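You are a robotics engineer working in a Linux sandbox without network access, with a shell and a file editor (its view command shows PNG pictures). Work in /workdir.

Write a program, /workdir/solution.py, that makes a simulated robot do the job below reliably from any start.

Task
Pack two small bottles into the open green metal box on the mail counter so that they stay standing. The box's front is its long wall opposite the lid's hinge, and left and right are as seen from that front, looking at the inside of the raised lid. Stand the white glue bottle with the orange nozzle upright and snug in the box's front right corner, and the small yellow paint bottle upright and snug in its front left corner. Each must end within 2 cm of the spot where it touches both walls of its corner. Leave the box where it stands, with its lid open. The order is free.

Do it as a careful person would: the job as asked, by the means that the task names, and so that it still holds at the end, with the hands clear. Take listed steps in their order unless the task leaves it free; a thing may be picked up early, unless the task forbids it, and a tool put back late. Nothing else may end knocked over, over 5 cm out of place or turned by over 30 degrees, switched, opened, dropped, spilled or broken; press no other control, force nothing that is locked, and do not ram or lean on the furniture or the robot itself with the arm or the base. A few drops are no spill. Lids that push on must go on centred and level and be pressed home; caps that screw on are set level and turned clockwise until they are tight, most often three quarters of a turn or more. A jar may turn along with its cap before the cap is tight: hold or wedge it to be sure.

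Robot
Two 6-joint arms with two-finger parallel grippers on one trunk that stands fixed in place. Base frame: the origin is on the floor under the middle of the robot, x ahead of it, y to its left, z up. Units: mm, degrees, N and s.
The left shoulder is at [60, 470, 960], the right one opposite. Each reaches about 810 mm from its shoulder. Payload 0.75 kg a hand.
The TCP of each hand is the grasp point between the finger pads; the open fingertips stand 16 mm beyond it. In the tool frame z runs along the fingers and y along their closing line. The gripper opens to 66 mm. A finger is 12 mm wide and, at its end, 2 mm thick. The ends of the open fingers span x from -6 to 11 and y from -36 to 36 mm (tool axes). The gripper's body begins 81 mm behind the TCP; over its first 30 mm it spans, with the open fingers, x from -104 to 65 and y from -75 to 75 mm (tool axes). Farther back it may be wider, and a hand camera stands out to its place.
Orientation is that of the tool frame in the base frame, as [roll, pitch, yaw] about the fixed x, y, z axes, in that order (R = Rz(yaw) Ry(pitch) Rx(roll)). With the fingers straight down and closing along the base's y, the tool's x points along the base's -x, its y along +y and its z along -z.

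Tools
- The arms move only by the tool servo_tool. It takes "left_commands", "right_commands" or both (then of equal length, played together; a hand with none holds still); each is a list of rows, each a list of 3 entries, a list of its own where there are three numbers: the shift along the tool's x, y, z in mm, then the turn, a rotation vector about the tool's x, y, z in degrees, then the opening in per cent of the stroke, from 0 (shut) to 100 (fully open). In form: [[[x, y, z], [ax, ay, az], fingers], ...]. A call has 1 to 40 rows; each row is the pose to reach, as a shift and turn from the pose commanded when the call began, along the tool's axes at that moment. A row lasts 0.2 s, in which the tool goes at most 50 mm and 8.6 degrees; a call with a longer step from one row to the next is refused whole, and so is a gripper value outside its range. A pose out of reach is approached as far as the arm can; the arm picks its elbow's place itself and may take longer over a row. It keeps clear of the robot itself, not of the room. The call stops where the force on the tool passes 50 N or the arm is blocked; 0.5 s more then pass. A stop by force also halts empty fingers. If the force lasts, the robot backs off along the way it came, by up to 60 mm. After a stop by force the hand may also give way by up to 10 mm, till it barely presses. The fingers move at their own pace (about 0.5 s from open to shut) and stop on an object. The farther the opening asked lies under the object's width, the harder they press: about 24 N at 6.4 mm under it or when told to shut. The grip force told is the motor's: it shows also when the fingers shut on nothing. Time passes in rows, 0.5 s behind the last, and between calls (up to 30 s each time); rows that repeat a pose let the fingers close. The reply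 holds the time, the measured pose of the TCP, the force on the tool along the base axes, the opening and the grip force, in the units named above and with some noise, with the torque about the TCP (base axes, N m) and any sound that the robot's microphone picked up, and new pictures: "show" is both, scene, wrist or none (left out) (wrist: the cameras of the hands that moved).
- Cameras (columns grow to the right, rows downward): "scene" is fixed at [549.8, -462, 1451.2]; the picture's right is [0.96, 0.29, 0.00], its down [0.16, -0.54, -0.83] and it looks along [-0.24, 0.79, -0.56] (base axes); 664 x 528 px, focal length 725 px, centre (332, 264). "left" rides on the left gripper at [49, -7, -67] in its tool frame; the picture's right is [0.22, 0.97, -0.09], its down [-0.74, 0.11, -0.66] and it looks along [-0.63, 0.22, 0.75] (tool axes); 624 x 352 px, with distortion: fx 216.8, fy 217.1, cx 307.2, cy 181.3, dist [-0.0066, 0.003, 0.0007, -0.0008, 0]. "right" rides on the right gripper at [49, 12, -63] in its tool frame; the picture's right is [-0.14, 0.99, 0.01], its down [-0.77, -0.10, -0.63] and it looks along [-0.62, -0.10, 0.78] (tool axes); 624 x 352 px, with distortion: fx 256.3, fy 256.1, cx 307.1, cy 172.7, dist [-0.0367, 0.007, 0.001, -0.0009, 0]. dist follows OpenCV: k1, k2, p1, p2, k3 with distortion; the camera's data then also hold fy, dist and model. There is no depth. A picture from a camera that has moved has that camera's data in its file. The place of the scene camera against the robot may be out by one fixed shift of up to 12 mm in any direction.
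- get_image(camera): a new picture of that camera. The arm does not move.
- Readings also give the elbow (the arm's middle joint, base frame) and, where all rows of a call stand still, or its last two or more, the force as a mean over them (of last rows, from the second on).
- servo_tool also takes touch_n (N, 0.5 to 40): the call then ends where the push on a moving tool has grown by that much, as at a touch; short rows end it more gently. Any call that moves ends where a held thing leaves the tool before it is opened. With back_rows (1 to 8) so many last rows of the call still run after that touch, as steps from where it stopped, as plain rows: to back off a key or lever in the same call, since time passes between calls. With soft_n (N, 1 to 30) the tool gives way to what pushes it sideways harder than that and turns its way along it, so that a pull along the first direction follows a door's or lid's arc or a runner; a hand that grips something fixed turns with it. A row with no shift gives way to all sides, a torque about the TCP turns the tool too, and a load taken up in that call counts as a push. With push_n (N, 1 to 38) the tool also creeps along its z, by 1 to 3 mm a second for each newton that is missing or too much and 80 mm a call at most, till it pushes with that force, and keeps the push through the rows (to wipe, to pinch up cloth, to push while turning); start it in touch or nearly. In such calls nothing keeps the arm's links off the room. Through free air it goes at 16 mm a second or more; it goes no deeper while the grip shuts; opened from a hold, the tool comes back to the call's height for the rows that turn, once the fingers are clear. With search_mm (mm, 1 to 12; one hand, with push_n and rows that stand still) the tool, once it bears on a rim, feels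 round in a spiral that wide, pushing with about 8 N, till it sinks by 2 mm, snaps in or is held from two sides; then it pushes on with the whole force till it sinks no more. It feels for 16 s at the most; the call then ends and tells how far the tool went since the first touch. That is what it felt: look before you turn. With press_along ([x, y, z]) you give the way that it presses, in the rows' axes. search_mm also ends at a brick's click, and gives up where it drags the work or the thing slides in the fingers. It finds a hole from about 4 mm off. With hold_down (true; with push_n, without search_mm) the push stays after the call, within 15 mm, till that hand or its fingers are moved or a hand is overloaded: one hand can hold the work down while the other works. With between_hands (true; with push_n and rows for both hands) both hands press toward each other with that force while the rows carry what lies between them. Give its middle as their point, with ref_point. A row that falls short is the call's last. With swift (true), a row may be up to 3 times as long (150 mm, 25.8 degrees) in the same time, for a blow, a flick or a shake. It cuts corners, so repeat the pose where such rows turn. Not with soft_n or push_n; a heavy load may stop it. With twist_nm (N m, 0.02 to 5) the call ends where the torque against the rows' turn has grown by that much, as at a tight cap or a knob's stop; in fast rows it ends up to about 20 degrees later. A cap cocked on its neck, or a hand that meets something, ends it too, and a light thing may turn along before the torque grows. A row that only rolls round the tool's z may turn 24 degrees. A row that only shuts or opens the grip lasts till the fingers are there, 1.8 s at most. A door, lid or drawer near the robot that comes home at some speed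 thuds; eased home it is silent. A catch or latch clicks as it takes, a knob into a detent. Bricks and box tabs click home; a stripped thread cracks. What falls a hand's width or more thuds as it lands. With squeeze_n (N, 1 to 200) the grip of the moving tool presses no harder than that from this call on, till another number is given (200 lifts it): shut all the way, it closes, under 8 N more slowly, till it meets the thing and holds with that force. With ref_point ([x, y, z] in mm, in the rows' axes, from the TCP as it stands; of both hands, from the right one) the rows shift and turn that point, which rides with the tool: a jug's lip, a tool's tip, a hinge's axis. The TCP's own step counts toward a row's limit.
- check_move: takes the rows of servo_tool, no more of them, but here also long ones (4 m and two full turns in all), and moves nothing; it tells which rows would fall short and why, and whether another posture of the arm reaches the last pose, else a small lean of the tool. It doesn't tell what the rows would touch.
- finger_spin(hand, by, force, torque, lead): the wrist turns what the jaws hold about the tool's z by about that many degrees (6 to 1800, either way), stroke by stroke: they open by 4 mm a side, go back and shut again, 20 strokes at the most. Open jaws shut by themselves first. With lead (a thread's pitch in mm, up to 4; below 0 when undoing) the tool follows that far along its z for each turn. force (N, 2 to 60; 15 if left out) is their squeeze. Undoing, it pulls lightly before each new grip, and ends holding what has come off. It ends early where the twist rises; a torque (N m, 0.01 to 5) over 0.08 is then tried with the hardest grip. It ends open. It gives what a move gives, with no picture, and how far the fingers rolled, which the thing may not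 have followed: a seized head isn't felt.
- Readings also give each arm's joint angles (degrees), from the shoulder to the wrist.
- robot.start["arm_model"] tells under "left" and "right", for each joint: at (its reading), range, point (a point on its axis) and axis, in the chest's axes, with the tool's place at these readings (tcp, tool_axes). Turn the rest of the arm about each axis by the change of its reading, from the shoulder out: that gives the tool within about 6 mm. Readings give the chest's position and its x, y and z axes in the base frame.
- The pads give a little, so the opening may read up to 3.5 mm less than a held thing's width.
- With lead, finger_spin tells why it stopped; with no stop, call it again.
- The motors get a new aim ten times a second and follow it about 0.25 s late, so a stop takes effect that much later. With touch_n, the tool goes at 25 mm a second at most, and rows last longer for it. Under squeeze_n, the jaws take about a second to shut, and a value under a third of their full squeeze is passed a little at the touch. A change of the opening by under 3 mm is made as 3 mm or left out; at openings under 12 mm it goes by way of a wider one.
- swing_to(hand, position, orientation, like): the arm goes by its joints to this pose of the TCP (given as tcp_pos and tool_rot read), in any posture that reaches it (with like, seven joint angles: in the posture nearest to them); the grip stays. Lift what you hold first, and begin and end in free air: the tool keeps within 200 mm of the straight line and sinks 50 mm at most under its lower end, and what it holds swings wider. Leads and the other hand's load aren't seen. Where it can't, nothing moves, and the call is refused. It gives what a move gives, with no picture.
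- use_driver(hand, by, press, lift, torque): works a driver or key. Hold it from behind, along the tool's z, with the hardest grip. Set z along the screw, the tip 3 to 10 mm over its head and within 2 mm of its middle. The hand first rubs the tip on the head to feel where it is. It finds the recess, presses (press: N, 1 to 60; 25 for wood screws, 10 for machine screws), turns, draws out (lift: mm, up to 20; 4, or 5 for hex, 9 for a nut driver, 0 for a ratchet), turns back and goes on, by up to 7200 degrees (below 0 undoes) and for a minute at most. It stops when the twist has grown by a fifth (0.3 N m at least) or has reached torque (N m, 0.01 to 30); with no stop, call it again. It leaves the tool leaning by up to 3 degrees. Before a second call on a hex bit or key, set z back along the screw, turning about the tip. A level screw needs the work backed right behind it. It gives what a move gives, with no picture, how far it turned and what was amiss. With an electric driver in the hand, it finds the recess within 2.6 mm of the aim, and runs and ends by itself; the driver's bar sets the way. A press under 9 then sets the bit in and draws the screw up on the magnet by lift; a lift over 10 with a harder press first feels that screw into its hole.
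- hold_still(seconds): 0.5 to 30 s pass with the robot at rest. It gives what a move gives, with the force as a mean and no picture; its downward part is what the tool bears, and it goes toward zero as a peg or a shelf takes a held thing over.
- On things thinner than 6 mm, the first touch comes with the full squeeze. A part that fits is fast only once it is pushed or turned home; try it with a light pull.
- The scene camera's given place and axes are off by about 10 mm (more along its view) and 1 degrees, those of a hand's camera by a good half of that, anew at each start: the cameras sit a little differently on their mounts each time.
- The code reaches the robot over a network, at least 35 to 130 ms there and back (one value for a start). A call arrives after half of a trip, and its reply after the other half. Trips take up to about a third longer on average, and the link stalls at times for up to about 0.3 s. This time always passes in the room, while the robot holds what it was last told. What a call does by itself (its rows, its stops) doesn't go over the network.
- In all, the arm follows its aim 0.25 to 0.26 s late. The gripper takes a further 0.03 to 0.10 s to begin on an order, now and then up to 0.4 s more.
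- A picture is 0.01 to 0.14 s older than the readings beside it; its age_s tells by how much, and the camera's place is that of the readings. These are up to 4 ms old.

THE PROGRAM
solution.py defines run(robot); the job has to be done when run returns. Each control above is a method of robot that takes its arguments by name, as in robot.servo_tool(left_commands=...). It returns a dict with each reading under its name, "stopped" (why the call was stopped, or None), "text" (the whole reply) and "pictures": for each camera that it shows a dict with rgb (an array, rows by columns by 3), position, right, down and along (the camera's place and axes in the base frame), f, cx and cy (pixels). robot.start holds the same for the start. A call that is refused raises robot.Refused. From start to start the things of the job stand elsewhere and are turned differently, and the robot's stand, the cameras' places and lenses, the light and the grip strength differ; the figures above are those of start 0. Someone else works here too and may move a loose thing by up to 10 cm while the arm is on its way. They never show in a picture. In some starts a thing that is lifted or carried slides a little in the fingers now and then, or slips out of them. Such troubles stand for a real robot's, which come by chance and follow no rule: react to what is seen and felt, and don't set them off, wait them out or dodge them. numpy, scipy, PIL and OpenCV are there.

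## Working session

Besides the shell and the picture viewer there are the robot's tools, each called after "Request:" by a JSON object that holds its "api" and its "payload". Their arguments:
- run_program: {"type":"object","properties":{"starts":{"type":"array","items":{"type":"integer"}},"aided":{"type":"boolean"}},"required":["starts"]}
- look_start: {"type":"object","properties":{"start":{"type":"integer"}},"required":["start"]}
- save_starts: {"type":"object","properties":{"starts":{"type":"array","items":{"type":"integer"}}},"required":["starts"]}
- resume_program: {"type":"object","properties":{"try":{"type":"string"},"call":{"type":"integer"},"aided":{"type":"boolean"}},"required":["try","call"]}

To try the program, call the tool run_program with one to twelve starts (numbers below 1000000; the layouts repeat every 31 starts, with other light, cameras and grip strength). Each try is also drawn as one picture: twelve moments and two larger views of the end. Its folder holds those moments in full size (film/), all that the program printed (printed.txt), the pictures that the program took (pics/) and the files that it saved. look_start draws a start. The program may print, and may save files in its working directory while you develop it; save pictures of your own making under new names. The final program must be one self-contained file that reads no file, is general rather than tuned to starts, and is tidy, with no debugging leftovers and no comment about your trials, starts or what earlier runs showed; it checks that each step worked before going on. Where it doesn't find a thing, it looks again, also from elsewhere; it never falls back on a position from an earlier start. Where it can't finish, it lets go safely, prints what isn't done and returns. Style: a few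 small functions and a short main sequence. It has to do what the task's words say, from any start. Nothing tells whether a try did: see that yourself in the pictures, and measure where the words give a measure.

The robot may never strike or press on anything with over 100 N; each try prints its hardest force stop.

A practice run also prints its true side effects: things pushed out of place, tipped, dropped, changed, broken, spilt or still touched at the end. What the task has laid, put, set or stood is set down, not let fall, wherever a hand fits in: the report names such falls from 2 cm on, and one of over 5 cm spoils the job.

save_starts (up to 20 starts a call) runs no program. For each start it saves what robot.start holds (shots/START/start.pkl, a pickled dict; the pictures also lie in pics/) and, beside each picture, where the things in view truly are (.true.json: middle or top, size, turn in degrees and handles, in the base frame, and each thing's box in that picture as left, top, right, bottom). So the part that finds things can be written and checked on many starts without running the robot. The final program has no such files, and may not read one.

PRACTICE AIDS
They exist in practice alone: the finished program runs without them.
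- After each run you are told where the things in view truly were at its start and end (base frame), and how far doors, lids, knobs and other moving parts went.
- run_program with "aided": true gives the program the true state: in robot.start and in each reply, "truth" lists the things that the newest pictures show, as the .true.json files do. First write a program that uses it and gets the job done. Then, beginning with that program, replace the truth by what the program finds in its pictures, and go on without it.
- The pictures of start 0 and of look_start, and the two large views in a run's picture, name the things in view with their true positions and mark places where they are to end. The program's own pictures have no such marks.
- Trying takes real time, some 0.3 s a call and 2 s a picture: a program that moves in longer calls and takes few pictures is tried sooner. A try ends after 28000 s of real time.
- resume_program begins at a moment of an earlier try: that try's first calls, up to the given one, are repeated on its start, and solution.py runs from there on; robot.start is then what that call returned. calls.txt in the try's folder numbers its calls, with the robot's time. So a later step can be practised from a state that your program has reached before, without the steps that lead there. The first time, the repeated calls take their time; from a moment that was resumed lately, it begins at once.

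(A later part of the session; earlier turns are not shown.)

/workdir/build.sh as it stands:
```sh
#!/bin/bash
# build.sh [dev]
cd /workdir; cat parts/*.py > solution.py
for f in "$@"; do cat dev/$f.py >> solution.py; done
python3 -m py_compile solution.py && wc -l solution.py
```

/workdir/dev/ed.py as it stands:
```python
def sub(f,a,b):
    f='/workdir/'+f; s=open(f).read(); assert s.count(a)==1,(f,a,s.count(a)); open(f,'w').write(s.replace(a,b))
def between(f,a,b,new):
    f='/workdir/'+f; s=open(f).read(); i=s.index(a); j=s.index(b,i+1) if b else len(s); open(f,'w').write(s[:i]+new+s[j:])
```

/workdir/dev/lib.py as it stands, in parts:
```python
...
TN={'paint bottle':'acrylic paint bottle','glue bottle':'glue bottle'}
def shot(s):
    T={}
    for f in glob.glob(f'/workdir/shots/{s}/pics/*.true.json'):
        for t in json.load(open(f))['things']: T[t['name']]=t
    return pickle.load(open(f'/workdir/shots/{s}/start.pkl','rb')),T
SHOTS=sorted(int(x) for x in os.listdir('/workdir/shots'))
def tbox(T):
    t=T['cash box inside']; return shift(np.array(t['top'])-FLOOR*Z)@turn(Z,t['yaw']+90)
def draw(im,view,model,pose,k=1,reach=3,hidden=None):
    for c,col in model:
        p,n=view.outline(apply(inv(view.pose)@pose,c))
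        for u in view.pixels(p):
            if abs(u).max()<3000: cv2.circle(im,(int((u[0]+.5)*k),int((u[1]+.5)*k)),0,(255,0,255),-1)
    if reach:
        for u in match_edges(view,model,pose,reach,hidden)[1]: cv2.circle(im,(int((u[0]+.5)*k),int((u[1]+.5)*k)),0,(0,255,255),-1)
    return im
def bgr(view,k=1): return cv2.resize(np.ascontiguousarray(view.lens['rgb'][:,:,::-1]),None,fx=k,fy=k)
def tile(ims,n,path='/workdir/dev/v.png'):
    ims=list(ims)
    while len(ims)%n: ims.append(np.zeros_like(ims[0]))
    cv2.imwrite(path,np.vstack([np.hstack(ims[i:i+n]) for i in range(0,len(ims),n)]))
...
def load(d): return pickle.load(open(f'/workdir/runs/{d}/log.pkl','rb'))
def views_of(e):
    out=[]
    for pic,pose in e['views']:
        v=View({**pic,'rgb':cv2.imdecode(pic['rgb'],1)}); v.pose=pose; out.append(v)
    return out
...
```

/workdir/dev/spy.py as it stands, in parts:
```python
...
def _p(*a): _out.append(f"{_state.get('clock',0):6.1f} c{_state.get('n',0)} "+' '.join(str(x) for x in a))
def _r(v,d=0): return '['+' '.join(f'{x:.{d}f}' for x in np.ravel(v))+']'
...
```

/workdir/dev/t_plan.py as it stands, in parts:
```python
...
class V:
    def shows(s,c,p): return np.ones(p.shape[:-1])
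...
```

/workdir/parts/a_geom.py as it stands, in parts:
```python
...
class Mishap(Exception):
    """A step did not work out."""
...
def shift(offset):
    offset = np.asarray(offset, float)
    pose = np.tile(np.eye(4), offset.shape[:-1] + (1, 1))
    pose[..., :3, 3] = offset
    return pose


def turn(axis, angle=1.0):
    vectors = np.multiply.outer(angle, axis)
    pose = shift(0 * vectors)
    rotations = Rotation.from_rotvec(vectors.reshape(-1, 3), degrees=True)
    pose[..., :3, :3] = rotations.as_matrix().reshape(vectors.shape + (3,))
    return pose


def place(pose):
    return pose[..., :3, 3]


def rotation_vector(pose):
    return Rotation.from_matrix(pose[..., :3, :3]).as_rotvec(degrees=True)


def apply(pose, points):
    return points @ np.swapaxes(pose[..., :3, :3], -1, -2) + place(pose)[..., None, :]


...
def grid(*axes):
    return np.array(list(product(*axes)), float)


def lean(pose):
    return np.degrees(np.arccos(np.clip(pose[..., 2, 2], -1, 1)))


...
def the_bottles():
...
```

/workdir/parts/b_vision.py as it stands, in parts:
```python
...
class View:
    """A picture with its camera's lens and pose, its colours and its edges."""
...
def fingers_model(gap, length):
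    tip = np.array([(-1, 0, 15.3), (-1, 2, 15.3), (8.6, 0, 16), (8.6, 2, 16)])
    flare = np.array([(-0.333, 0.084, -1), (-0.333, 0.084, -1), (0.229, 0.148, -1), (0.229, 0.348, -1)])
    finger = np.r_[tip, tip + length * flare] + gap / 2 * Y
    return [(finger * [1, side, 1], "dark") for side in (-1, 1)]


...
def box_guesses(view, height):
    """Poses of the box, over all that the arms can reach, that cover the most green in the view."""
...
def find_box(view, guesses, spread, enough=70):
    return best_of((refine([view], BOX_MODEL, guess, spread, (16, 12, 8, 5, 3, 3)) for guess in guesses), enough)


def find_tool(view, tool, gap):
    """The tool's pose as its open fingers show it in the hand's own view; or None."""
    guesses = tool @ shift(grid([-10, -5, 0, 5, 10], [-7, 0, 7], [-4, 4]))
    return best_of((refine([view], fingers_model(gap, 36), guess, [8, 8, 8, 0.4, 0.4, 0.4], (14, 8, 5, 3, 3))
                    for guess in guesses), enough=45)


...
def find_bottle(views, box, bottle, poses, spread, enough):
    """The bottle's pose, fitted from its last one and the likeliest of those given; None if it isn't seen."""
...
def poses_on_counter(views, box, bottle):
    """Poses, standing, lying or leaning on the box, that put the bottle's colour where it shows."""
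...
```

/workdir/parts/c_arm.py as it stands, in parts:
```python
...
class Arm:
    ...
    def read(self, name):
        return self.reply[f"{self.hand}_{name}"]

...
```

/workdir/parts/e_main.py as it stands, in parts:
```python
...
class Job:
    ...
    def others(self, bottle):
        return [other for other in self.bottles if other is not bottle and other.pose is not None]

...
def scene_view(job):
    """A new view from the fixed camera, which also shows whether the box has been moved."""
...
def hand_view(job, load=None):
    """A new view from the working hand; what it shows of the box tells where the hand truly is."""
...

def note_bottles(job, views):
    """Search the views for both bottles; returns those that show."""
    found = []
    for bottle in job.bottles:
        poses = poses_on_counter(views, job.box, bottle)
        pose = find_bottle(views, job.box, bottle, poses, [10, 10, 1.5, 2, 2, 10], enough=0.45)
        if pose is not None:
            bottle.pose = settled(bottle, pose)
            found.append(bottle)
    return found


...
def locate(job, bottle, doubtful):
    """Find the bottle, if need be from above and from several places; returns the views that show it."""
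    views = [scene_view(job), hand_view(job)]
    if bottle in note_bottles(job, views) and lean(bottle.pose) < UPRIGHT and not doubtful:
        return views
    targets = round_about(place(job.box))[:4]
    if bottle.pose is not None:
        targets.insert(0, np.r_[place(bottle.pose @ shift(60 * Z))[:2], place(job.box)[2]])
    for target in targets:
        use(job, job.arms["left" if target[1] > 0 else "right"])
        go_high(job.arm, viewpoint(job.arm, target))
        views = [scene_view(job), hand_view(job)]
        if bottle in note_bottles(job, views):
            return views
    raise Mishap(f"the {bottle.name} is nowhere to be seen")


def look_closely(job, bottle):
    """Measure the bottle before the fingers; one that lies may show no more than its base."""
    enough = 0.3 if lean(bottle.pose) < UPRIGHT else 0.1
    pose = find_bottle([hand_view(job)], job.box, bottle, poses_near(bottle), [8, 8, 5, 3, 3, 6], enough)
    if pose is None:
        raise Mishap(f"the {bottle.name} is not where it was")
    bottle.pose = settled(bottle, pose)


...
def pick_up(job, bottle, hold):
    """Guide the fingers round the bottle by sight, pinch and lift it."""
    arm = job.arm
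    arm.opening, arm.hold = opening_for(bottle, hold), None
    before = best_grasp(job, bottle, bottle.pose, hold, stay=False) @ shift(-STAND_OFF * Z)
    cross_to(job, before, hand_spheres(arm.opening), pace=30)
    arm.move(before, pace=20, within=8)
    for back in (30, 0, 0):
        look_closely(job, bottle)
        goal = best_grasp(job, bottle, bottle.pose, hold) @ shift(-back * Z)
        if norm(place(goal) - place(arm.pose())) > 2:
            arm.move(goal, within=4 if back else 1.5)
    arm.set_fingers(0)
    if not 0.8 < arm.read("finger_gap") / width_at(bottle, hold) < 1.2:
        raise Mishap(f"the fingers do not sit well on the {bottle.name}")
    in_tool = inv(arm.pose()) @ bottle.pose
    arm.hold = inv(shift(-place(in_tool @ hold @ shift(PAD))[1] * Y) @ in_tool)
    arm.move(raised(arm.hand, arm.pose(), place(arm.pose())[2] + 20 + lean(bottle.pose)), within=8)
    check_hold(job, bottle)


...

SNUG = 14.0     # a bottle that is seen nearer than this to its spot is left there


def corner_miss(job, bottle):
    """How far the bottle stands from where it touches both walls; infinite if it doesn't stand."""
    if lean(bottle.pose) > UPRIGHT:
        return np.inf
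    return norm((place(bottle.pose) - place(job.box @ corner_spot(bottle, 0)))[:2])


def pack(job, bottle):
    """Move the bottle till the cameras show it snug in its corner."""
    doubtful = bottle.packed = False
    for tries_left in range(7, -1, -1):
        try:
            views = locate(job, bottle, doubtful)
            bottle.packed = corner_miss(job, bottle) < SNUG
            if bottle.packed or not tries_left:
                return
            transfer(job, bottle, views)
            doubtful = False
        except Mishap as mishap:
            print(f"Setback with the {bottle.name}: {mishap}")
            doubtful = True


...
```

View /workdir/dev/v.png

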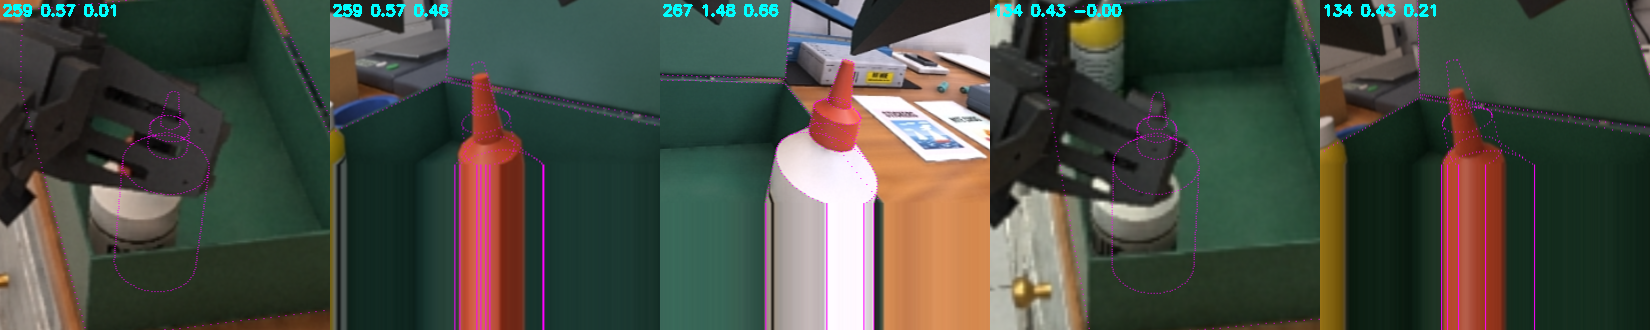

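```bash
cd /workdir && cat > dev/sc.py <<'E'
import glob,re,numpy as np
R=[]
for d in sorted(glob.glob('/workdir/runs/0*_start*')):
    if int(d.split('/')[-1][:3])<7: continue
    try: L=open(d+'/out.txt').read().split('\n')
    except: continue
    for l in L:
        m=re.search(r'(c\d+) +see (\w+) +\[(.*?)\] L(\d+) (\S+) 2 err\[(.*?)\]tilt(\d+)',l)
        if m: R.append((float(m[5]),np.linalg.norm(np.array(m[6].split(),float)[:2]),d[-12:],m[1],m[2],m[3],m[4],m[7]))
s=np.array([r[:2] for r in R])
for lo,hi in ((.45,.6),(.6,.7),(.7,.8),(.8,1),(1,1.5),(1.5,4)):
    e=s[(s[:,0]>=lo)&(s[:,0]<hi),1]; print(lo,hi,len(e),np.percentile(e,[50,90,100]).round(1))
for r in R:
    if r[1]>9: print(r)
E
python3 dev/sc.py; grep -h "fingers[0-9]" runs/0{07,09,10,11}_*/out.txt | sed 's/.*align \(.\).* n\([0-9]*\) fingers\([0-9]*\)/\3\1/' | sort -n | tr '\n' ' '
```

```text
0.45 0.6 2 [53.9 73.  77.8]
0.6 0.7 8 [  3.2  52.7 165.7]
0.7 0.8 43 [  2.8   5.  166.9]
0.8 1 19 [2.2 4.1 9.1]
1 1.5 130 [  4.5   8.1 270.6]
1.5 4 358 [  2.2   5.  307.5]
(1.47, np.float64(101.39033484509261), '007_start104', 'c52', 'paint', '-28 -207 1', '1', '0')
(1.92, np.float64(307.31254448850603), '007_start104', 'c94', 'paint', '-60 99 4', '1', '1')
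(1.99, np.float64(307.46056657724415), '007_start104', 'c96', 'paint', '-59 98 5', '1', '1')
(1.82, np.float64(163.93291310777101), '007_start104', 'c134', 'glue', '-55 -89 4', '1', '1')
(1.85, np.float64(163.93291310777101), '007_start104', 'c136', 'glue', '-55 -90 5', '1', '1')
(1.86, np.float64(163.93291310777101), '007_start104', 'c138', 'glue', '-55 -90 5', '1', '1')
(1.65, np.float64(213.71242359769354), '007_start105', 'c50', 'paint', '-42 -73 4', '1', '0')
(1.2, np.float64(159.45218719101973), '007_start105', 'c118', 'paint', '-65 96 1', '1', '0')
(1.19, np.float64(159.45218719101973), '007_start105', 'c120', 'paint', '-65 96 1', '1', '0')
(1.08, np.float64(159.24823389915505), '007_start105', 'c145', 'paint', '-65 96 1', '0', '0')
(1.75, np.float64(36.87817782917155), '007_start105', 'c145', 'glue', '14 -195 26', '89', '0')
(1.58, np.float64(159.24823389915505), '007_start105', 'c149', 'paint', '-65 95 1', '1', '0')
(2.97, np.float64(36.796738985948195), '007_start105', 'c149', 'glue', '15 -196 28', '90', '0')
(2.57, np.float64(10.63014581273465), '007_start105', 'c165', 'glue', '12 -201 25', '89', '89')
(3.12, np.float64(10.63014581273465), '007_start105', 'c169', 'glue', '13 -202 29', '90', '89')
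(2.35, np.float64(176.64653973401235), '007_start105', 'c202', 'glue', '-51 -86 6', '0', '89')
(2.44, np.float64(176.64653973401235), '007_start105', 'c204', 'glue', '-51 -86 6', '0', '89')
(2.43, np.float64(176.64653973401235), '007_start105', 'c206', 'glue', '-51 -85 6', '0', '89')
(2.32, np.float64(268.3616962235855), 's/007_start4', 'c54', 'paint', '-28 -69 5', '1', '1')
(0.67, np.float64(165.73774464496614), 's/007_start4', 'c95', 'paint', '-55 96 1', '0', '1')
(0.77, np.float64(166.90416411821485), 's/007_start4', 'c97', 'paint', '-56 97 2', '0', '1')
(2.89, np.float64(166.58031096140985), 's/007_start4', 'c133', 'glue', '-53 -88 6', '1', '1')
(2.98, np.float64(166.58031096140985), 's/007_start4', 'c135', 'glue', '-53 -88 6', '1', '1')
(2.93, np.float64(166.58031096140985), 's/007_start4', 'c137', 'glue', '-53 -89 6', '1', '1')
(1.51, np.float64(173.11845655504212), '009_start108', 'c130', 'glue', '-53 -80 2', '2', '0')
(1.63, np.float64(172.23530416264836), '009_start108', 'c132', 'glue', '-52 -82 4', '1', '0')
(1.81, np.float64(170.47287174210447), '009_start108', 'c134', 'glue', '-51 -85 6', '0', '0')
(0.76, np.float64(9.219544457292887), '010_start114', 'c223', 'glue', '-25 -177 13', '0', '0')
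(0.57, np.float64(30.0), '010_start114', 'c259', 'glue', '-30 -64 1', '0', '0')
(1.01, np.float64(56.08029957123981), '010_start115', 'c43', 'paint', '-13 -313 18', '90', '0')
(0.75, np.float64(9.433981132056603), '010_start115', 'c88', 'paint', '-75 -379 20', '91', '89')
(1.67, np.float64(232.0), '010_start115', 'c125', 'paint', '-46 -174 2', '0', '89')
(1.35, np.float64(270.5993348107123), '010_start115', 'c164', 'paint', '-61 101 2', '2', '1')
(1.44, np.float64(268.5386378158644), '010_start115', 'c166', 'paint', '-60 98 4', '2', '1')
(0.95, np.float64(9.055385138137417), '010_start116', 'c83', 'paint', '24 -352 18', '90', '89')
(0.48, np.float64(77.80102827083971), '010_start117', 'c83', 'glue', '-130 -207 27', '90', '53')
48l 60r 65l 67l 67l 67r 68l 68r 69l 69l 70l 71l 71r 71r 72r 74l 74l 74r 75r 75r 75r 76l 76l 76l 76r 76r 76r 76r 77l 77l 77r 78l 78l 78l 78r 79l 79l 79l 79r 80l 80r 81l 81l 81l 81l 81l 81r 81r 81r 81r 82l 82r 83l 83r 83r 83r 83r 84l 84r 85l 
```

```bash
cd /workdir && ls runs/011_start123/pics | head -8; cat runs/011_start123/pics/$(ls runs/011_start123/pics | grep left.json | sed -n 2p); sed -n 1,9p runs/011_start123/calls.txt | cut -c1-160
```

```text
000_left.json
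000_left.png
000_right.json
000_right.png
000_scene.json
000_scene.png
006_scene.json
006_scene.png
{"position": [359.2, 254.0, 1200.4], "right": [0.3553, 0.934, 0.0382], "down": [0.6893, -0.2893, 0.6642], "along": [0.6314, -0.2095, -0.7466], "f": 219.8, "cx": 320.3, "cy": 179.5, "fy": 219.7, "dist": [-0.0096, 0.0209, 0.0014, 0.0012, 0], "model": "radial", "age_s": 0.127}1 1.8 s servo_tool
2 4.0 s swing_to
3 5.7 s servo_tool
4 7.8 s swing_to
5 7.9 s get_image
6 9.6 s servo_tool
7 11.4 s swing_to
8 11.6 s get_image
9 13.2 s get_image
```

```bash
cd /workdir/dev && ls ../runs/011_start123/pics | sed -n 9,14p; python3 - <<'E'
from lib import *
ims=[]
for r in ('011_start123','011_start122'):
    e=[e for e in load(r) if e['n']==10][0]; v=views_of(e)[-1]
    im=draw(bgr(v),v,fingers_model(e['gap'],36),e['tool'],1,3)
    ims+=[im[::-1,::-1],cv2.cvtColor(np.uint8(v.colours['dark']*255),8)[::-1,::-1]]
tile(ims,2)
E
```

```text
009_left.json
009_left.png
010_scene.json
010_scene.png
011_left.json
011_left.png
```

View /workdir/dev/v.png

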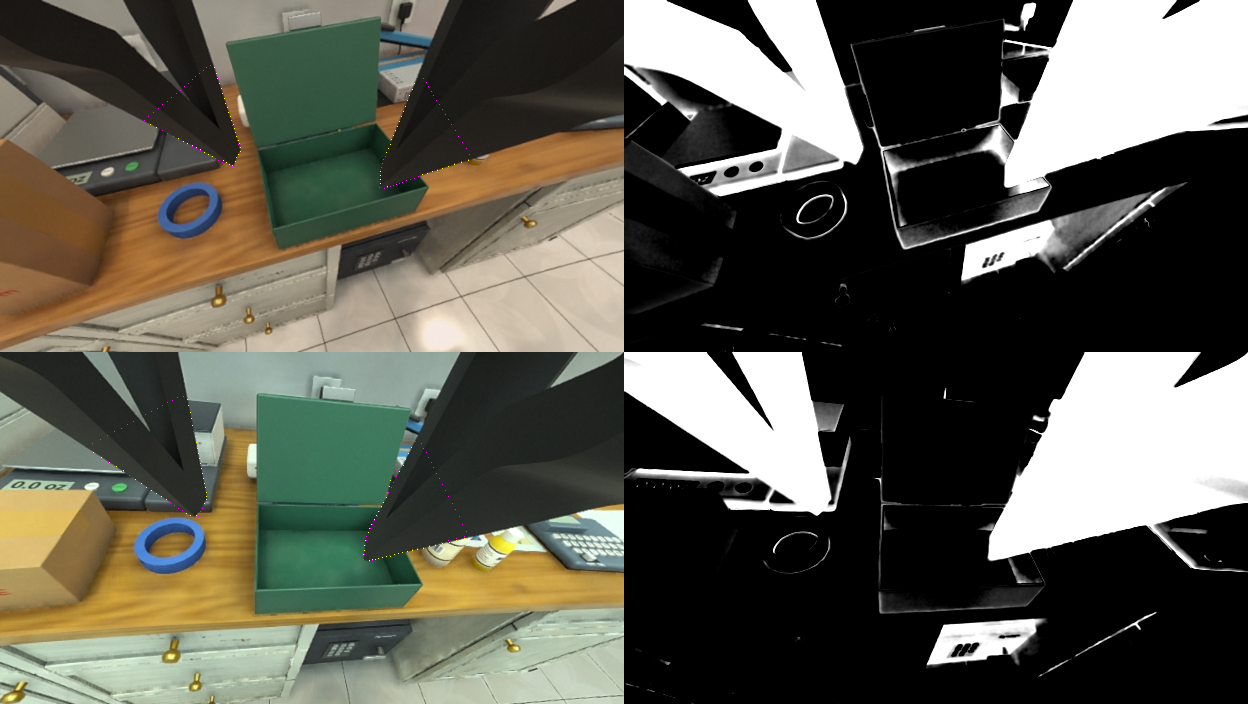

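```bash
cd /workdir && cat > dev/z.py <<'E'
from ed import *
A,B,C,D,M=['parts/'+x+'.py' for x in ('a_geom','b_vision','c_arm','d_plan','e_main')]
sub(B,'for guess in guesses), enough=45)','for guess in guesses), enough=36)')
sub(M,'def note_bottles(job, views):','def note_bottles(job, views, enough=0.45):')
sub(M,'[10, 10, 1.5, 2, 2, 10], enough=0.45)','[10, 10, 1.5, 2, 2, 10], enough)')
sub(M,'if bottle in note_bottles(job, views) and lean','if bottle in note_bottles(job, views, enough=0.65) and lean')
sub(M,'SNUG = 14.0     # a bottle that is seen nearer than this to its spot is left there','SNUG = 14.0         # a bottle that is seen nearer than this to its spot is left there\nSTILL_SNUG = 17.0   # the same for a later look, which is from farther away')
sub(M,'''    doubtful = bottle.packed = False
''','''    limit = STILL_SNUG if bottle.packed else SNUG
    doubtful = bottle.packed = False
''')
sub(M,'corner_miss(job, bottle) < SNUG','corner_miss(job, bottle) < limit')
E
cd dev && python3 z.py && cd .. && ./build.sh spy; cat dev/t_scene.py
```

```text
1098 solution.py
from lib import *
import lib
S=[]
ob=best_of
def spy(results,enough):
    r=list(results); S.append(max([x[0] for x in r],default=0)); return ob(r,enough)
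lib.best_of=spy
E=[]
for s in SHOTS:
    d,T=shot(s); v=View(d['pictures']['scene']); t0=time.time(); box=find_box(v,box_guesses(v,860),[20,20,20,1,1,6]); print(s,f'n{S[-1]:.0f}',end=' ')
    if T: print('r',*rotation_vector(inv(tbox(T))@box).round().astype(int),end=' '); v.pose=tbox(T)@inv(box)@v.pose; box=tbox(T)
    for b in the_bottles():
        p=find_bottle([v],box,b,poses_on_counter([v],box,b),[10,10,1,1,1,10],.2)
        if p is None: print('NONE',end=' '); continue
        e=place(p@shift(b.height/2*Z))-T[TN[b.name]]['centre'] if T else 0*Z; E.append(norm(e))
        print(b.name[0],*e.round().astype(int),f'L{lean(p):.0f} {S[-1]:.1f}',end=' ')
    print('|',end=' ')
print(time.time()-t0,np.percentile(E,[50,75,90,100]))
```

Request:
{"api": "save_starts", "payload": {"starts": [500,501,502,503,504,505,506,507,508,509,510,511,512,513,514,515,516,517,518,519]}}

```text
shots/500: start.pkl, pics/000_scene.true.json, pics/000_right.true.json, pics/000_left.true.json
shots/501: start.pkl, pics/000_scene.true.json, pics/000_right.true.json, pics/000_left.true.json
shots/502: start.pkl, pics/000_scene.true.json, pics/000_right.true.json, pics/000_left.true.json
shots/503: start.pkl, pics/000_scene.true.json, pics/000_right.true.json, pics/000_left.true.json
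shots/504: start.pkl, pics/000_scene.true.json, pics/000_right.true.json, pics/000_left.true.json
shots/505: start.pkl, pics/000_scene.true.json, pics/000_right.true.json, pics/000_left.true.json
shots/506: start.pkl, pics/000_scene.true.json, pics/000_right.true.json, pics/000_left.true.json
shots/507: start.pkl, 
shots/508: start.pkl, pics/000_scene.true.json, pics/000_right.true.json, pics/000_left.true.json
shots/509: start.pkl, pics/000_scene.true.json, pics/000_right.true.json, pics/000_left.true.json
shots/510: start.pkl, pics/000_scene.true.json, pics/000_right.true.json, pics/000_left.true.json
shots/511: start.pkl, 
shots/512: start.pkl, pics/000_scene.true.json, pics/000_right.true.json, pics/000_left.true.json
shots/513: start.pkl, pics/000_scene.true.json, pics/000_right.true.json, pics/000_left.true.json
shots/514: start.pkl, pics/000_scene.true.json, pics/000_right.true.json, pics/000_left.true.json
shots/515: start.pkl, pics/000_scene.true.json, pics/000_right.true.json, pics/000_left.true.json
shots/516: start.pkl, pics/000_scene.true.json, pics/000_right.true.json, pics/000_left.true.json
shots/517: start.pkl, pics/000_scene.true.json, pics/000_right.true.json, pics/000_left.true.json
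shots/518: start.pkl, pics/000_scene.true.json, pics/000_right.true.json, pics/000_left.true.json
shots/519: start.pkl, pics/000_scene.true.json, pics/000_right.true.json, pics/000_left.true.json
```

Request:
{"api": "save_starts", "payload": {"starts": [520,521,522,523,524,525,526,527,528,529,530,531,532,533,534,535,536,537,538,539]}}

```text
shots/520: start.pkl, pics/000_scene.true.json, pics/000_right.true.json, pics/000_left.true.json
shots/521: start.pkl, pics/000_scene.true.json, pics/000_right.true.json, pics/000_left.true.json
shots/522: start.pkl, 
shots/523: start.pkl, pics/000_scene.true.json, pics/000_right.true.json, pics/000_left.true.json
shots/524: start.pkl, pics/000_scene.true.json, pics/000_right.true.json, pics/000_left.true.json
shots/525: start.pkl, pics/000_scene.true.json, pics/000_right.true.json, pics/000_left.true.json
shots/526: start.pkl, pics/000_scene.true.json, pics/000_right.true.json, pics/000_left.true.json
shots/527: start.pkl, pics/000_scene.true.json, pics/000_right.true.json, pics/000_left.true.json
shots/528: start.pkl, pics/000_scene.true.json, pics/000_right.true.json, pics/000_left.true.json
shots/529: start.pkl, pics/000_scene.true.json, pics/000_right.true.json, pics/000_left.true.json
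shots/530: start.pkl, pics/000_scene.true.json, pics/000_right.true.json, pics/000_left.true.json
shots/531: start.pkl, pics/000_scene.true.json, pics/000_right.true.json, pics/000_left.true.json
shots/532: start.pkl, pics/000_scene.true.json, pics/000_right.true.json, pics/000_left.true.json
shots/533: start.pkl, pics/000_scene.true.json, pics/000_right.true.json, pics/000_left.true.json
shots/534: start.pkl, pics/000_scene.true.json, pics/000_right.true.json, pics/000_left.true.json
shots/535: start.pkl, pics/000_scene.true.json, pics/000_right.true.json, pics/000_left.true.json
shots/536: start.pkl, pics/000_scene.true.json, pics/000_right.true.json, pics/000_left.true.json
shots/537: start.pkl, pics/000_scene.true.json, pics/000_right.true.json, pics/000_left.true.json
shots/538: start.pkl, 
shots/539: start.pkl, pics/000_scene.true.json, pics/000_right.true.json, pics/000_left.true.json
```

Request:
{"api": "save_starts", "payload": {"starts": [540,541,542,543,544,545,546,547,548,549,550,551,552,553,554,555,556,557,558,559]}}

```text
shots/540: start.pkl, pics/000_scene.true.json, pics/000_right.true.json, pics/000_left.true.json
shots/541: start.pkl, pics/000_scene.true.json, pics/000_right.true.json, pics/000_left.true.json
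shots/542: start.pkl, 
shots/543: start.pkl, pics/000_scene.true.json, pics/000_right.true.json, pics/000_left.true.json
shots/544: start.pkl, pics/000_scene.true.json, pics/000_right.true.json, pics/000_left.true.json
shots/545: start.pkl, pics/000_scene.true.json, pics/000_right.true.json, pics/000_left.true.json
shots/546: start.pkl, pics/000_scene.true.json, pics/000_right.true.json, pics/000_left.true.json
shots/547: start.pkl, pics/000_scene.true.json, pics/000_right.true.json, pics/000_left.true.json
shots/548: start.pkl, pics/000_scene.true.json, pics/000_right.true.json, pics/000_left.true.json
shots/549: start.pkl, pics/000_scene.true.json, pics/000_right.true.json, pics/000_left.true.json
shots/550: start.pkl, pics/000_scene.true.json, pics/000_right.true.json, pics/000_left.true.json
shots/551: start.pkl, pics/000_scene.true.json, pics/000_right.true.json, pics/000_left.true.json
shots/552: start.pkl, pics/000_scene.true.json, pics/000_right.true.json, pics/000_left.true.json
shots/553: start.pkl, pics/000_scene.true.json, pics/000_right.true.json, pics/000_left.true.json
shots/554: start.pkl, pics/000_scene.true.json, pics/000_right.true.json, pics/000_left.true.json
shots/555: start.pkl, pics/000_scene.true.json, pics/000_right.true.json, pics/000_left.true.json
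shots/556: start.pkl, pics/000_scene.true.json, pics/000_right.true.json, pics/000_left.true.json
shots/557: start.pkl, pics/000_scene.true.json, pics/000_right.true.json, pics/000_left.true.json
shots/558: start.pkl, pics/000_scene.true.json, pics/000_right.true.json, pics/000_left.true.json
shots/559: start.pkl, pics/000_scene.true.json, pics/000_right.true.json, pics/000_left.true.json
```

```bash
cd /workdir/dev && cat > t_scene2.py <<'E'
from lib import *
import lib
S=[]
ob=best_of
def spy(results,enough):
    r=list(results); S.append(max([x[0] for x in r],default=0)); return ob(r,enough)
lib.best_of=spy
E=[];N=[];SC=[];RR=[];W=[]
for s in [s for s in SHOTS if s>=500][int(sys.argv[1])::2]:
    d,T=shot(s); v=View(d['pictures']['scene']); box=find_box(v,box_guesses(v,860),[20,20,20,1,1,6]); N.append(S[-1])
    if box is None: print(s,'NO BOX',S[-1]); continue
    if T:
        r=rotation_vector(inv(tbox(T))@box); RR.append(norm(r)); v.pose=tbox(T)@inv(box)@v.pose; box=tbox(T)
        if norm(r)>3: print(s,'rot',r)
    W.append((v.shows('wood',apply(box,grid([-70,-60,-50],np.arange(-400,-150,10),[0]))).mean().round(2),s))
    for b in the_bottles():
        p=find_bottle([v],box,b,poses_on_counter([v],box,b),[10,10,1.5,2,2,10],.45)
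        if p is None: print(s,b.name,'NONE',round(S[-1],2)); continue
        SC.append(S[-1])
        if TN[b.name] in T:
            e=place(p@shift(b.height/2*Z))-T[TN[b.name]]['centre']; E.append(norm(e))
            if norm(e)>14 or lean(p)>10: print(s,b.name,e,lean(p),S[-1])
print('box n',np.percentile(N,[0,10,50]),'rot',np.percentile(RR,[50,100]),'err',np.percentile(E,[50,75,90,100]),'score',np.percentile(SC,[0,5,10,50])*100,'wood',[(float(a),b) for a,b in sorted(W)[:4]])
E
python3 t_scene2.py 0 & python3 t_scene2.py 1; wait
```

```text
box n [173.5 192.7 254.2] rot [0.9 1.8] err [3.7 4.5 5.2 9.8] score [ 52.1  96.4 110.3 133.7] wood [(0.0, 546), (0.44999998807907104, 542), (0.4699999988079071, 558), (0.6000000238418579, 514)]
box n [141.2 185.  250.7] rot [0.8 1.4] err [4.1 4.7 5.5 7.6] score [ 71.4  96.5 100.6 135.3] wood [(0.41999998688697815, 557), (0.5099999904632568, 533), (0.5899999737739563, 551), (0.6299999952316284, 547)]
```

```bash
cd /workdir/dev && python3 - <<'E'
from lib import *
ims=[]
for s in (546,557,542,558):
    d,T=shot(s); v=View(d['pictures']['scene'])
    ims.append(np.vstack([cv2.resize(x,None,fx=.55,fy=.55) for x in (bgr(v),cv2.cvtColor(np.uint8(v.colours['wood']*255),8))]))
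tile(ims,4)
E
```

```text
(no output)
```

View /workdir/dev/v.png

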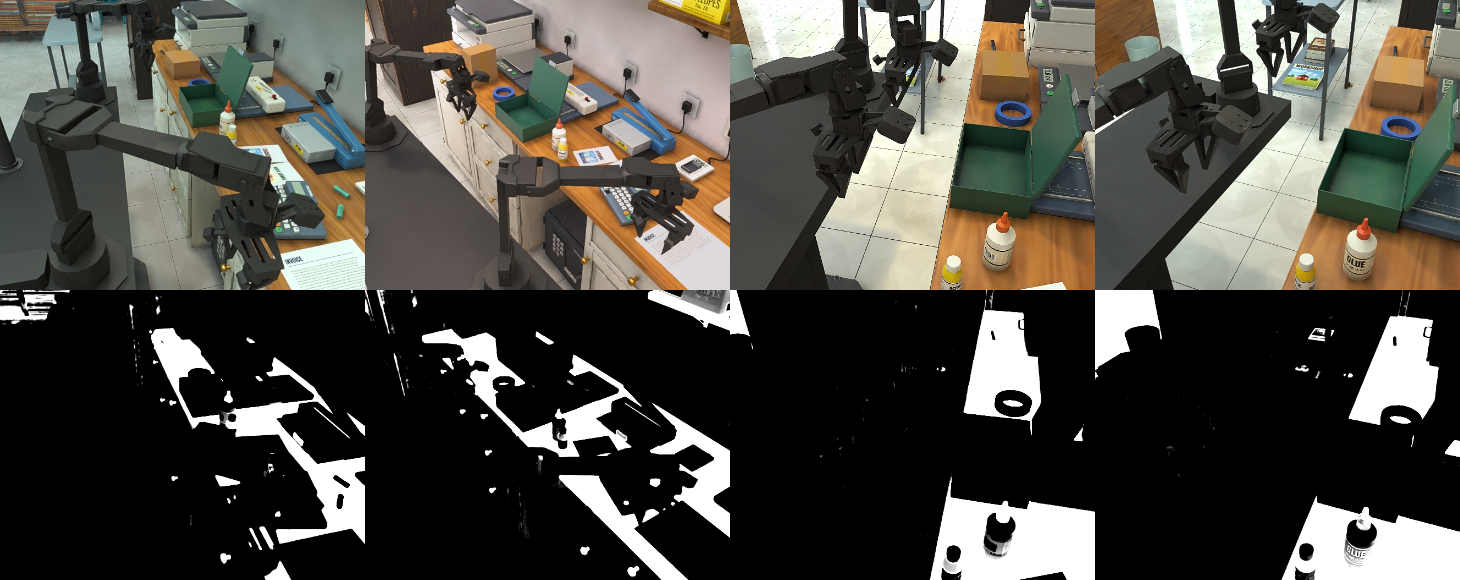

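```bash
cd /workdir && cat > dev/z.py <<'E'
from ed import *
A,B,C,D,M=['parts/'+x+'.py' for x in ('a_geom','b_vision','c_arm','d_plan','e_main')]
sub(M,'def look_closely(','''def check_unmoved(job):
    """Look at the things again, since one may have been moved while the hand was on its way."""
    expected = {bottle: place(bottle.pose) for bottle in job.bottles if bottle.pose is not None}
    note_bottles(job, [scene_view(job), hand_view(job)], enough=0.65)
    for bottle, point in expected.items():
        if norm(place(bottle.pose) - point) > 25:
            raise Mishap(f"the {bottle.name} has been moved")


def look_closely(''')
sub(M,'''    for back in (30, 0, 0):
''','''    check_unmoved(job)
    for back in (30, 0, 0):
''')
E
cd dev && python3 z.py && cd .. && cat > dev/moved.py <<'E'


# ---- dev: believe once per bottle that it stands elsewhere, and that the fixed camera misses the box
_rng=None; _moved=set(); _tr=transfer
def transfer(job,bottle,views):
    global _rng
    if _rng is None: _rng=np.random.default_rng(int(abs(place(job.box)).sum()*10))
    if bottle.name not in _moved:
        _moved.add(bottle.name)
        for k in range(100):
            d=turn(Z,_rng.uniform(0,360))[:3,0]*_rng.uniform(20,100); P=shift(d)@bottle.pose; q=place(inv(job.box)@P)
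            if -55<q[0]<45 and q[1]<-165 and all(norm(place(o.pose)-place(P))>60 for o in job.others(bottle)): break
        _p('MISHAP fake move',_r(d)); bottle.pose=P
    return _tr(job,bottle,views)
_fbx=find_box; _cnt=[0]
def find_box(view,guesses,spread,enough=70):
    _cnt[0]+=1; r=_fbx(view,guesses,spread,enough)
    if _cnt[0]==1 and int(place(r)[0]*10)%2: _p('BOX hidden on purpose'); return None
    return r
E
./build.sh spy moved
```

```text
1127 solution.py
```

Request:
{"api": "run_program", "payload": {"starts": [129,130,131,132,133], "aided": true}}

```text
start 129: the program ran to its end; ended at 625 s after 367 calls; force stops 0; side effects: glue bottle tipped; glue bottle was dropped, not set down; glue bottle was let fall 8 cm into its place; picture: runs/015_start129/film.png
truly, at the start (base frame, mm): glue bottle middle [590.0, 24.0, 921.0], turned -97.0 degrees; cash box inside top [539.0, 235.0, 854.0], turned -87.0 degrees; acrylic paint bottle middle [549.0, -88.0, 900.0], turned 134.0 degrees; invoice middle [636.0, -631.0, 852.0], its own corners [[535.0, -775.0, 852.0], [750.0, -766.0, 852.0], [738.0, -487.0, 852.0], [522.0, -497.0, 852.0]], 100% lying open; cash box middle [539.0, 235.0, 886.0], turned -87.0 degrees; label maker clear key middle [580.0, -446.0, 879.0], slid to -0.0 (shut 0.0, open 3.0); label maker L key middle [602.0, -454.0, 879.0], slid to -0.0 (shut 0.0, open 3.0); label maker P key middle [622.0, -466.0, 879.0], slid to -0.0 (shut 0.0, open 3.0); label maker M key middle [583.0, -424.0, 879.0], slid to -0.0 (shut 0.0, open 3.0); label maker K key middle [603.0, -436.0, 879.0], slid to -0.0 (shut 0.0, open 3.0); label maker O key middle [622.0, -448.0, 879.0], slid to -0.0 (shut 0.0, open 3.0); label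 maker N key middle [584.0, -406.0, 879.0], slid to -0.0 (shut 0.0, open 3.0); cash box lid middle [653.0, 240.0, 1005.0], turned to 105.0 degrees (shut 0.0, open 105.0); label maker J key middle [603.0, -419.0, 879.0], slid to -0.0 (shut 0.0, open 3.0); label maker I key middle [623.0, -431.0, 879.0], slid to -0.0 (shut 0.0, open 3.0); label maker B key middle [584.0, -389.0, 879.0], slid to -0.0 (shut 0.0, open 3.0)
truly, at the end (base frame, mm): glue bottle middle [677.0, 58.0, 877.0], turned -90.0 degrees; cash box inside top [538.0, 247.0, 854.0], turned -88.0 degrees; acrylic paint bottle middle [477.0, 339.0, 903.0], turned 158.0 degrees; outgoing parcel middle [527.0, 685.0, 896.0], turned -83.0 degrees; tape roll middle [523.0, 447.0, 863.0], turned -82.0 degrees; label maker print key middle [579.0, -465.0, 879.0], slid to -0.0 (shut 0.0, open 3.0); label maker clear key middle [580.0, -446.0, 879.0], slid to -0.0 (shut 0.0, open 3.0); label maker M key middle [583.0, -424.0, 879.0], slid to -0.0 (shut 0.0, open 3.0); label maker N key middle [584.0, -406.0, 879.0], slid to -0.0 (shut 0.0, open 3.0); label maker L key middle [602.0, -454.0, 879.0], slid to -0.0 (shut 0.0, open 3.0); label maker B key middle [584.0, -389.0, 879.0], slid to -0.0 (shut 0.0, open 3.0); label maker K key middle [603.0, -436.0, 879.0], slid to -0.0 (shut 0.0, open 3.0); label maker J key middle [603.0, -419.0, 879.0], slid to -0.0 (shut 0.0, open 3.0); label maker V key middle [585.0, -371.0, 879.0], slid to -0.0 (shut 0.0, open 3.0); label maker P key middle [622.0, -466.0, 879.0], slid to -0.0 (shut 0.0, open 3.0); label maker H key middle [604.0, -401.0, 879.0], slid to -0.0 (shut 0.0, open 3.0)
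truly, parts that move: label maker clear key slides from 0 (shut) to 3 (open) mm: -0 at the start, -0 to -0 on the way, -0 at the end; label maker L key slides from 0 (shut) to 3 (open) mm: -0 at the start, -0 to -0 on the way, -0 at the end; label maker P key slides from 0 (shut) to 3 (open) mm: -0 at the start, -0 to -0 on the way, -0 at the end; label maker M key slides from 0 (shut) to 3 (open) mm: -0 at the start, -0 to -0 on the way, -0 at the end; label maker K key slides from 0 (shut) to 3 (open) mm: -0 at the start, -0 to -0 on the way, -0 at the end; label maker O key slides from 0 (shut) to 3 (open) mm: -0 at the start, -0 to -0 on the way, -0 at the end; label maker N key slides from 0 (shut) to 3 (open) mm: -0 at the start, -0 to -0 on the way, -0 at the end; cash box lid turns from 0 (shut) to 105 (open) degrees: 105 at the start, 105 to 105 on the way, 105 at the end
Setback with the paint bottle: the paint bottle has been moved
Setback with the glue bottle: the glue bottle has been moved
Setback with the glue bottle: the glue bottle has left the fingers
Setback with the glue bottle: the glue bottle is not where it was
Setback with the glue bottle: the glue bottle is not where it was
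Setback with the glue bottle: the glue bottle is not where it was
Setback with the glue bottle: the glue bottle is not where it was
Setback with the glue bottle: the glue bottle is not where it was
Setback with the glue bottle: the glue bottle is not where it was
Setback with the glue bottle: the glue bottle is not where it was
Setback with the glue bottle: no grip on the glue bottle is in reach
Setback with the glue bottle: the glue bottle is not where it was
Setback with the glue bottle: no grip on the glue bottle is in reach
Setback with the glue bottle: the glue bottle is not where it was
Setback with the glue bottle: no grip on the glue bottle is in reach
Not done: the glue bottle is not seen standing in its corner.

start 130: the program ran to its end; ended at 322 s after 213 calls; force stops 1, the hardest at 50 N; side effects: none; picture: runs/015_start130/film.png
truly, at the start (base frame, mm): glue bottle middle [582.0, 50.0, 937.0], turned -82.0 degrees; cash box inside top [565.0, 244.0, 870.0], turned -86.0 degrees; acrylic paint bottle middle [542.0, -64.0, 916.0], turned 35.0 degrees; cash box middle [565.0, 244.0, 902.0], turned -86.0 degrees; cash box lid middle [679.0, 251.0, 1021.0], turned to 105.0 degrees (shut 0.0, open 105.0); tape roll middle [551.0, 466.0, 879.0], turned 115.0 degrees; label maker A key middle [598.0, -293.0, 895.0], slid to -0.0 (shut 0.0, open 3.0); label maker Q key middle [618.0, -287.0, 895.0], slid to -0.0 (shut 0.0, open 3.0); label maker S key middle [599.0, -311.0, 895.0], slid to -0.0 (shut 0.0, open 3.0); sticker pack middle [689.0, -97.0, 869.0], turned -85.0 degrees
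truly, at the end (base frame, mm): glue bottle middle [507.0, 145.0, 940.0], turned -145.0 degrees; cash box inside top [546.0, 239.0, 870.0], turned -84.0 degrees; acrylic paint bottle middle [471.0, 329.0, 919.0], turned -56.0 degrees; outgoing parcel middle [542.0, 693.0, 912.0], turned -82.0 degrees; tape roll middle [551.0, 466.0, 879.0], turned 115.0 degrees; label maker print key middle [581.0, -446.0, 895.0], slid to -0.0 (shut 0.0, open 3.0); label maker clear key middle [581.0, -427.0, 895.0], slid to -0.0 (shut 0.0, open 3.0); label maker M key middle [583.0, -405.0, 895.0], slid to -0.0 (shut 0.0, open 3.0); label maker N key middle [582.0, -388.0, 895.0], slid to -0.0 (shut 0.0, open 3.0); label maker L key middle [604.0, -433.0, 895.0], slid to -0.0 (shut 0.0, open 3.0); label maker K key middle [603.0, -416.0, 895.0], slid to -0.0 (shut 0.0, open 3.0); label maker B key middle [581.0, -370.0, 895.0], slid to -0.0 (shut 0.0, open 3.0); label maker J key middle [603.0, -398.0, 895.0], slid to -0.0 (shut 0.0, open 3.0); label maker V key middle [581.0, -353.0, 895.0], slid to -0.0 (shut 0.0, open 3.0); label maker H key middle [602.0, -381.0, 895.0], slid to -0.0 (shut 0.0, open 3.0); label maker O key middle [624.0, -427.0, 895.0], slid to -0.0 (shut 0.0, open 3.0)
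truly, parts that move: cash box lid turns from 0 (shut) to 105 (open) degrees: 105 at the start, 105 to 105 on the way, 105 at the end; label maker A key slides from 0 (shut) to 3 (open) mm: -0 at the start, -0 to -0 on the way, -0 at the end; label maker Q key slides from 0 (shut) to 3 (open) mm: -0 at the start, -0 to -0 on the way, -0 at the end; label maker S key slides from 0 (shut) to 3 (open) mm: -0 at the start, -0 to -0 on the way, -0 at the end; label maker clear key slides from 0 (shut) to 3 (open) mm: -0 at the start, -0 to -0 on the way, -0 at the end; label maker L key slides from 0 (shut) to 3 (open) mm: -0 at the start, -0 to -0 on the way, -0 at the end; label maker switch slides from 0 (shut) to 16 (open) mm: 0 at the start, 0 to 0 on the way, 0 at the end; label maker Z key slides from 0 (shut) to 3 (open) mm: -0 at the start, -0 to -0 on the way, -0 at the end
Setback with the paint bottle: the paint bottle has been moved
Setback with the glue bottle: the glue bottle has been moved

start 131: the program ran to its end; ended at 302 s after 195 calls; force stops 0; side effects: none; picture: runs/015_start131/film.png
truly, at the start (base frame, mm): glue bottle middle [641.0, -72.0, 933.0], turned -84.0 degrees; cash box inside top [608.0, 151.0, 866.0], turned -91.0 degrees; acrylic paint bottle middle [600.0, -152.0, 912.0], turned -109.0 degrees; cash box middle [608.0, 151.0, 898.0], turned -91.0 degrees; cash box lid middle [721.0, 148.0, 1017.0], turned to 105.0 degrees (shut 0.0, open 105.0); tape roll middle [594.0, 429.0, 875.0], turned -88.0 degrees
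truly, at the end (base frame, mm): glue bottle middle [551.0, 73.0, 936.0], turned -71.0 degrees; cash box inside top [608.0, 151.0, 866.0], turned -91.0 degrees; acrylic paint bottle middle [550.0, 246.0, 915.0], turned -69.0 degrees; label maker print key middle [595.0, -534.0, 890.0], slid to -0.0 (shut 0.0, open 3.0); label maker clear key middle [597.0, -515.0, 890.0], slid to -0.0 (shut 0.0, open 3.0); label maker M key middle [602.0, -494.0, 890.0], slid to -0.0 (shut 0.0, open 3.0); label maker N key middle [604.0, -476.0, 890.0], slid to -0.0 (shut 0.0, open 3.0); label maker B key middle [606.0, -459.0, 890.0], slid to -0.0 (shut 0.0, open 3.0); label maker L key middle [619.0, -525.0, 890.0], slid to -0.0 (shut 0.0, open 3.0); tape roll middle [594.0, 429.0, 875.0], turned -88.0 degrees; label maker V key middle [607.0, -442.0, 890.0], slid to -0.0 (shut 0.0, open 3.0); label maker switch middle [594.0, -391.0, 895.0], slid to 0.0 (shut 0.0, open 16.0); label maker K key middle [621.0, -507.0, 890.0], slid to -0.0 (shut 0.0, open 3.0); label maker J key middle [623.0, -490.0, 890.0], slid to -0.0 (shut 0.0, open 3.0); label maker C key middle [609.0, -424.0, 890.0], slid to -0.0 (shut 0.0, open 3.0); label maker H key middle [624.0, -472.0, 890.0], slid to -0.0 (shut 0.0, open 3.0)
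truly, parts that move: cash box lid turns from 0 (shut) to 105 (open) degrees: 105 at the start, 105 to 105 on the way, 105 at the end; label maker print key slides from 0 (shut) to 3 (open) mm: -0 at the start, -0 to -0 on the way, -0 at the end; label maker clear key slides from 0 (shut) to 3 (open) mm: -0 at the start, -0 to -0 on the way, -0 at the end; label maker M key slides from 0 (shut) to 3 (open) mm: -0 at the start, -0 to -0 on the way, -0 at the end; label maker N key slides from 0 (shut) to 3 (open) mm: -0 at the start, -0 to -0 on the way, -0 at the end; label maker B key slides from 0 (shut) to 3 (open) mm: -0 at the start, -0 to -0 on the way, -0 at the end; label maker L key slides from 0 (shut) to 3 (open) mm: -0 at the start, -0 to -0 on the way, -0 at the end; label maker V key slides from 0 (shut) to 3 (open) mm: -0 at the start, -0 to -0 on the way, -0 at the end
Setback with the paint bottle: the paint bottle has been moved
Setback with the paint bottle: stopped in row 4 (right hand): the held thing left the tool; the commanded pose is now the measured one
Setback with the glue bottle: the glue bottle has been moved

start 132: the program ran to its end; ended at 297 s after 189 calls; force stops 0; side effects: none; picture: runs/015_start132/film.png
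truly, at the start (base frame, mm): glue bottle middle [600.0, 37.0, 929.0], turned -167.0 degrees; cash box inside top [552.0, 235.0, 862.0], turned -83.0 degrees; acrylic paint bottle middle [570.0, -59.0, 908.0], turned 91.0 degrees; cash box middle [552.0, 235.0, 894.0], turned -83.0 degrees; cash box lid middle [664.0, 249.0, 1013.0], turned to 105.0 degrees (shut 0.0, open 105.0); tape roll middle [531.0, 498.0, 871.0], turned -96.0 degrees
truly, at the end (base frame, mm): glue bottle middle [507.0, 156.0, 932.0], turned -165.0 degrees; cash box inside top [550.0, 240.0, 862.0], turned -84.0 degrees; acrylic paint bottle middle [499.0, 329.0, 911.0], turned -133.0 degrees; outgoing parcel middle [506.0, 683.0, 904.0], turned -79.0 degrees; tape roll middle [531.0, 498.0, 871.0], turned -96.0 degrees; label maker print key middle [618.0, -436.0, 886.0], slid to -0.0 (shut 0.0, open 3.0)
truly, parts that move: cash box lid turns from 0 (shut) to 105 (open) degrees: 105 at the start, 105 to 105 on the way, 105 at the end; label maker switch slides from 0 (shut) to 16 (open) mm: 0 at the start, 0 to 0 on the way, 0 at the end; sealer arm turns from 0 (shut) to 16 (open) degrees: -0 at the start, -0 to -0 on the way, -0 at the end; laminator switch slides from 0 (shut) to 16 (open) mm: 0 at the start, 0 to 0 on the way, 0 at the end; label maker Z key slides from 0 (shut) to 3 (open) mm: -0 at the start, -0 to -0 on the way, -0 at the end; label maker X key slides from 0 (shut) to 3 (open) mm: -0 at the start, -0 to -0 on the way, -0 at the end; label maker C key slides from 0 (shut) to 3 (open) mm: -0 at the start, -0 to -0 on the way, -0 at the end; label maker V key slides from 0 (shut) to 3 (open) mm: -0 at the start, -0 to -0 on the way, -0 at the end
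Setback with the paint bottle: the paint bottle is not where it was
Setback with the paint bottle: the glue bottle has been moved
Setback with the paint bottle: the paint bottle has been moved
Setback with the glue bottle: the glue bottle has been moved

start 133: the program ran to its end; ended at 250 s after 170 calls; force stops 0; side effects: none; picture: runs/015_start133/film.png
truly, at the start (base frame, mm): glue bottle middle [636.0, -148.0, 920.0], turned 165.0 degrees; cash box inside top [573.0, 47.0, 853.0], turned -85.0 degrees; acrylic paint bottle middle [595.0, -248.0, 899.0], turned -134.0 degrees; cash box middle [573.0, 47.0, 885.0], turned -85.0 degrees; cash box lid middle [686.0, 57.0, 1004.0], turned to 105.0 degrees (shut 0.0, open 105.0); tape roll middle [594.0, 264.0, 862.0], turned -33.0 degrees; sticker pack middle [708.0, -275.0, 852.0], turned -88.0 degrees; note card pack middle [710.0, -406.0, 852.0], turned -89.0 degrees
truly, at the end (base frame, mm): glue bottle middle [531.0, -45.0, 923.0], turned 179.0 degrees; cash box inside top [573.0, 47.0, 853.0], turned -85.0 degrees; acrylic paint bottle middle [504.0, 131.0, 902.0], turned -109.0 degrees; outgoing parcel middle [539.0, 496.0, 940.0], turned -163.0 degrees; label maker switch middle [613.0, -519.0, 882.0], slid to 0.0 (shut 0.0, open 16.0)
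truly, parts that move: cash box lid turns from 0 (shut) to 105 (open) degrees: 105 at the start, 105 to 105 on the way, 105 at the end; sealer arm turns from 0 (shut) to 16 (open) degrees: -0 at the start, -0 to -0 on the way, -0 at the end; laminator switch slides from 0 (shut) to 16 (open) mm: 0 at the start, 0 to 0 on the way, 0 at the end; label maker switch slides from 0 (shut) to 16 (open) mm: 0 at the start, 0 to 0 on the way, 0 at the end; label maker Z key slides from 0 (shut) to 3 (open) mm: -0 at the start, -0 to -0 on the way, -0 at the end; label maker A key slides from 0 (shut) to 3 (open) mm: -0 at the start, -0 to -0 on the way, -0 at the end; label maker X key slides from 0 (shut) to 3 (open) mm: -0 at the start, -0 to -0 on the way, -0 at the end; label maker Q key slides from 0 (shut) to 3 (open) mm: -0 at the start, -0 to -0 on the way, -0 at the end
Setback with the paint bottle: the paint bottle has been moved
Setback with the glue bottle: the glue bottle has been moved
```

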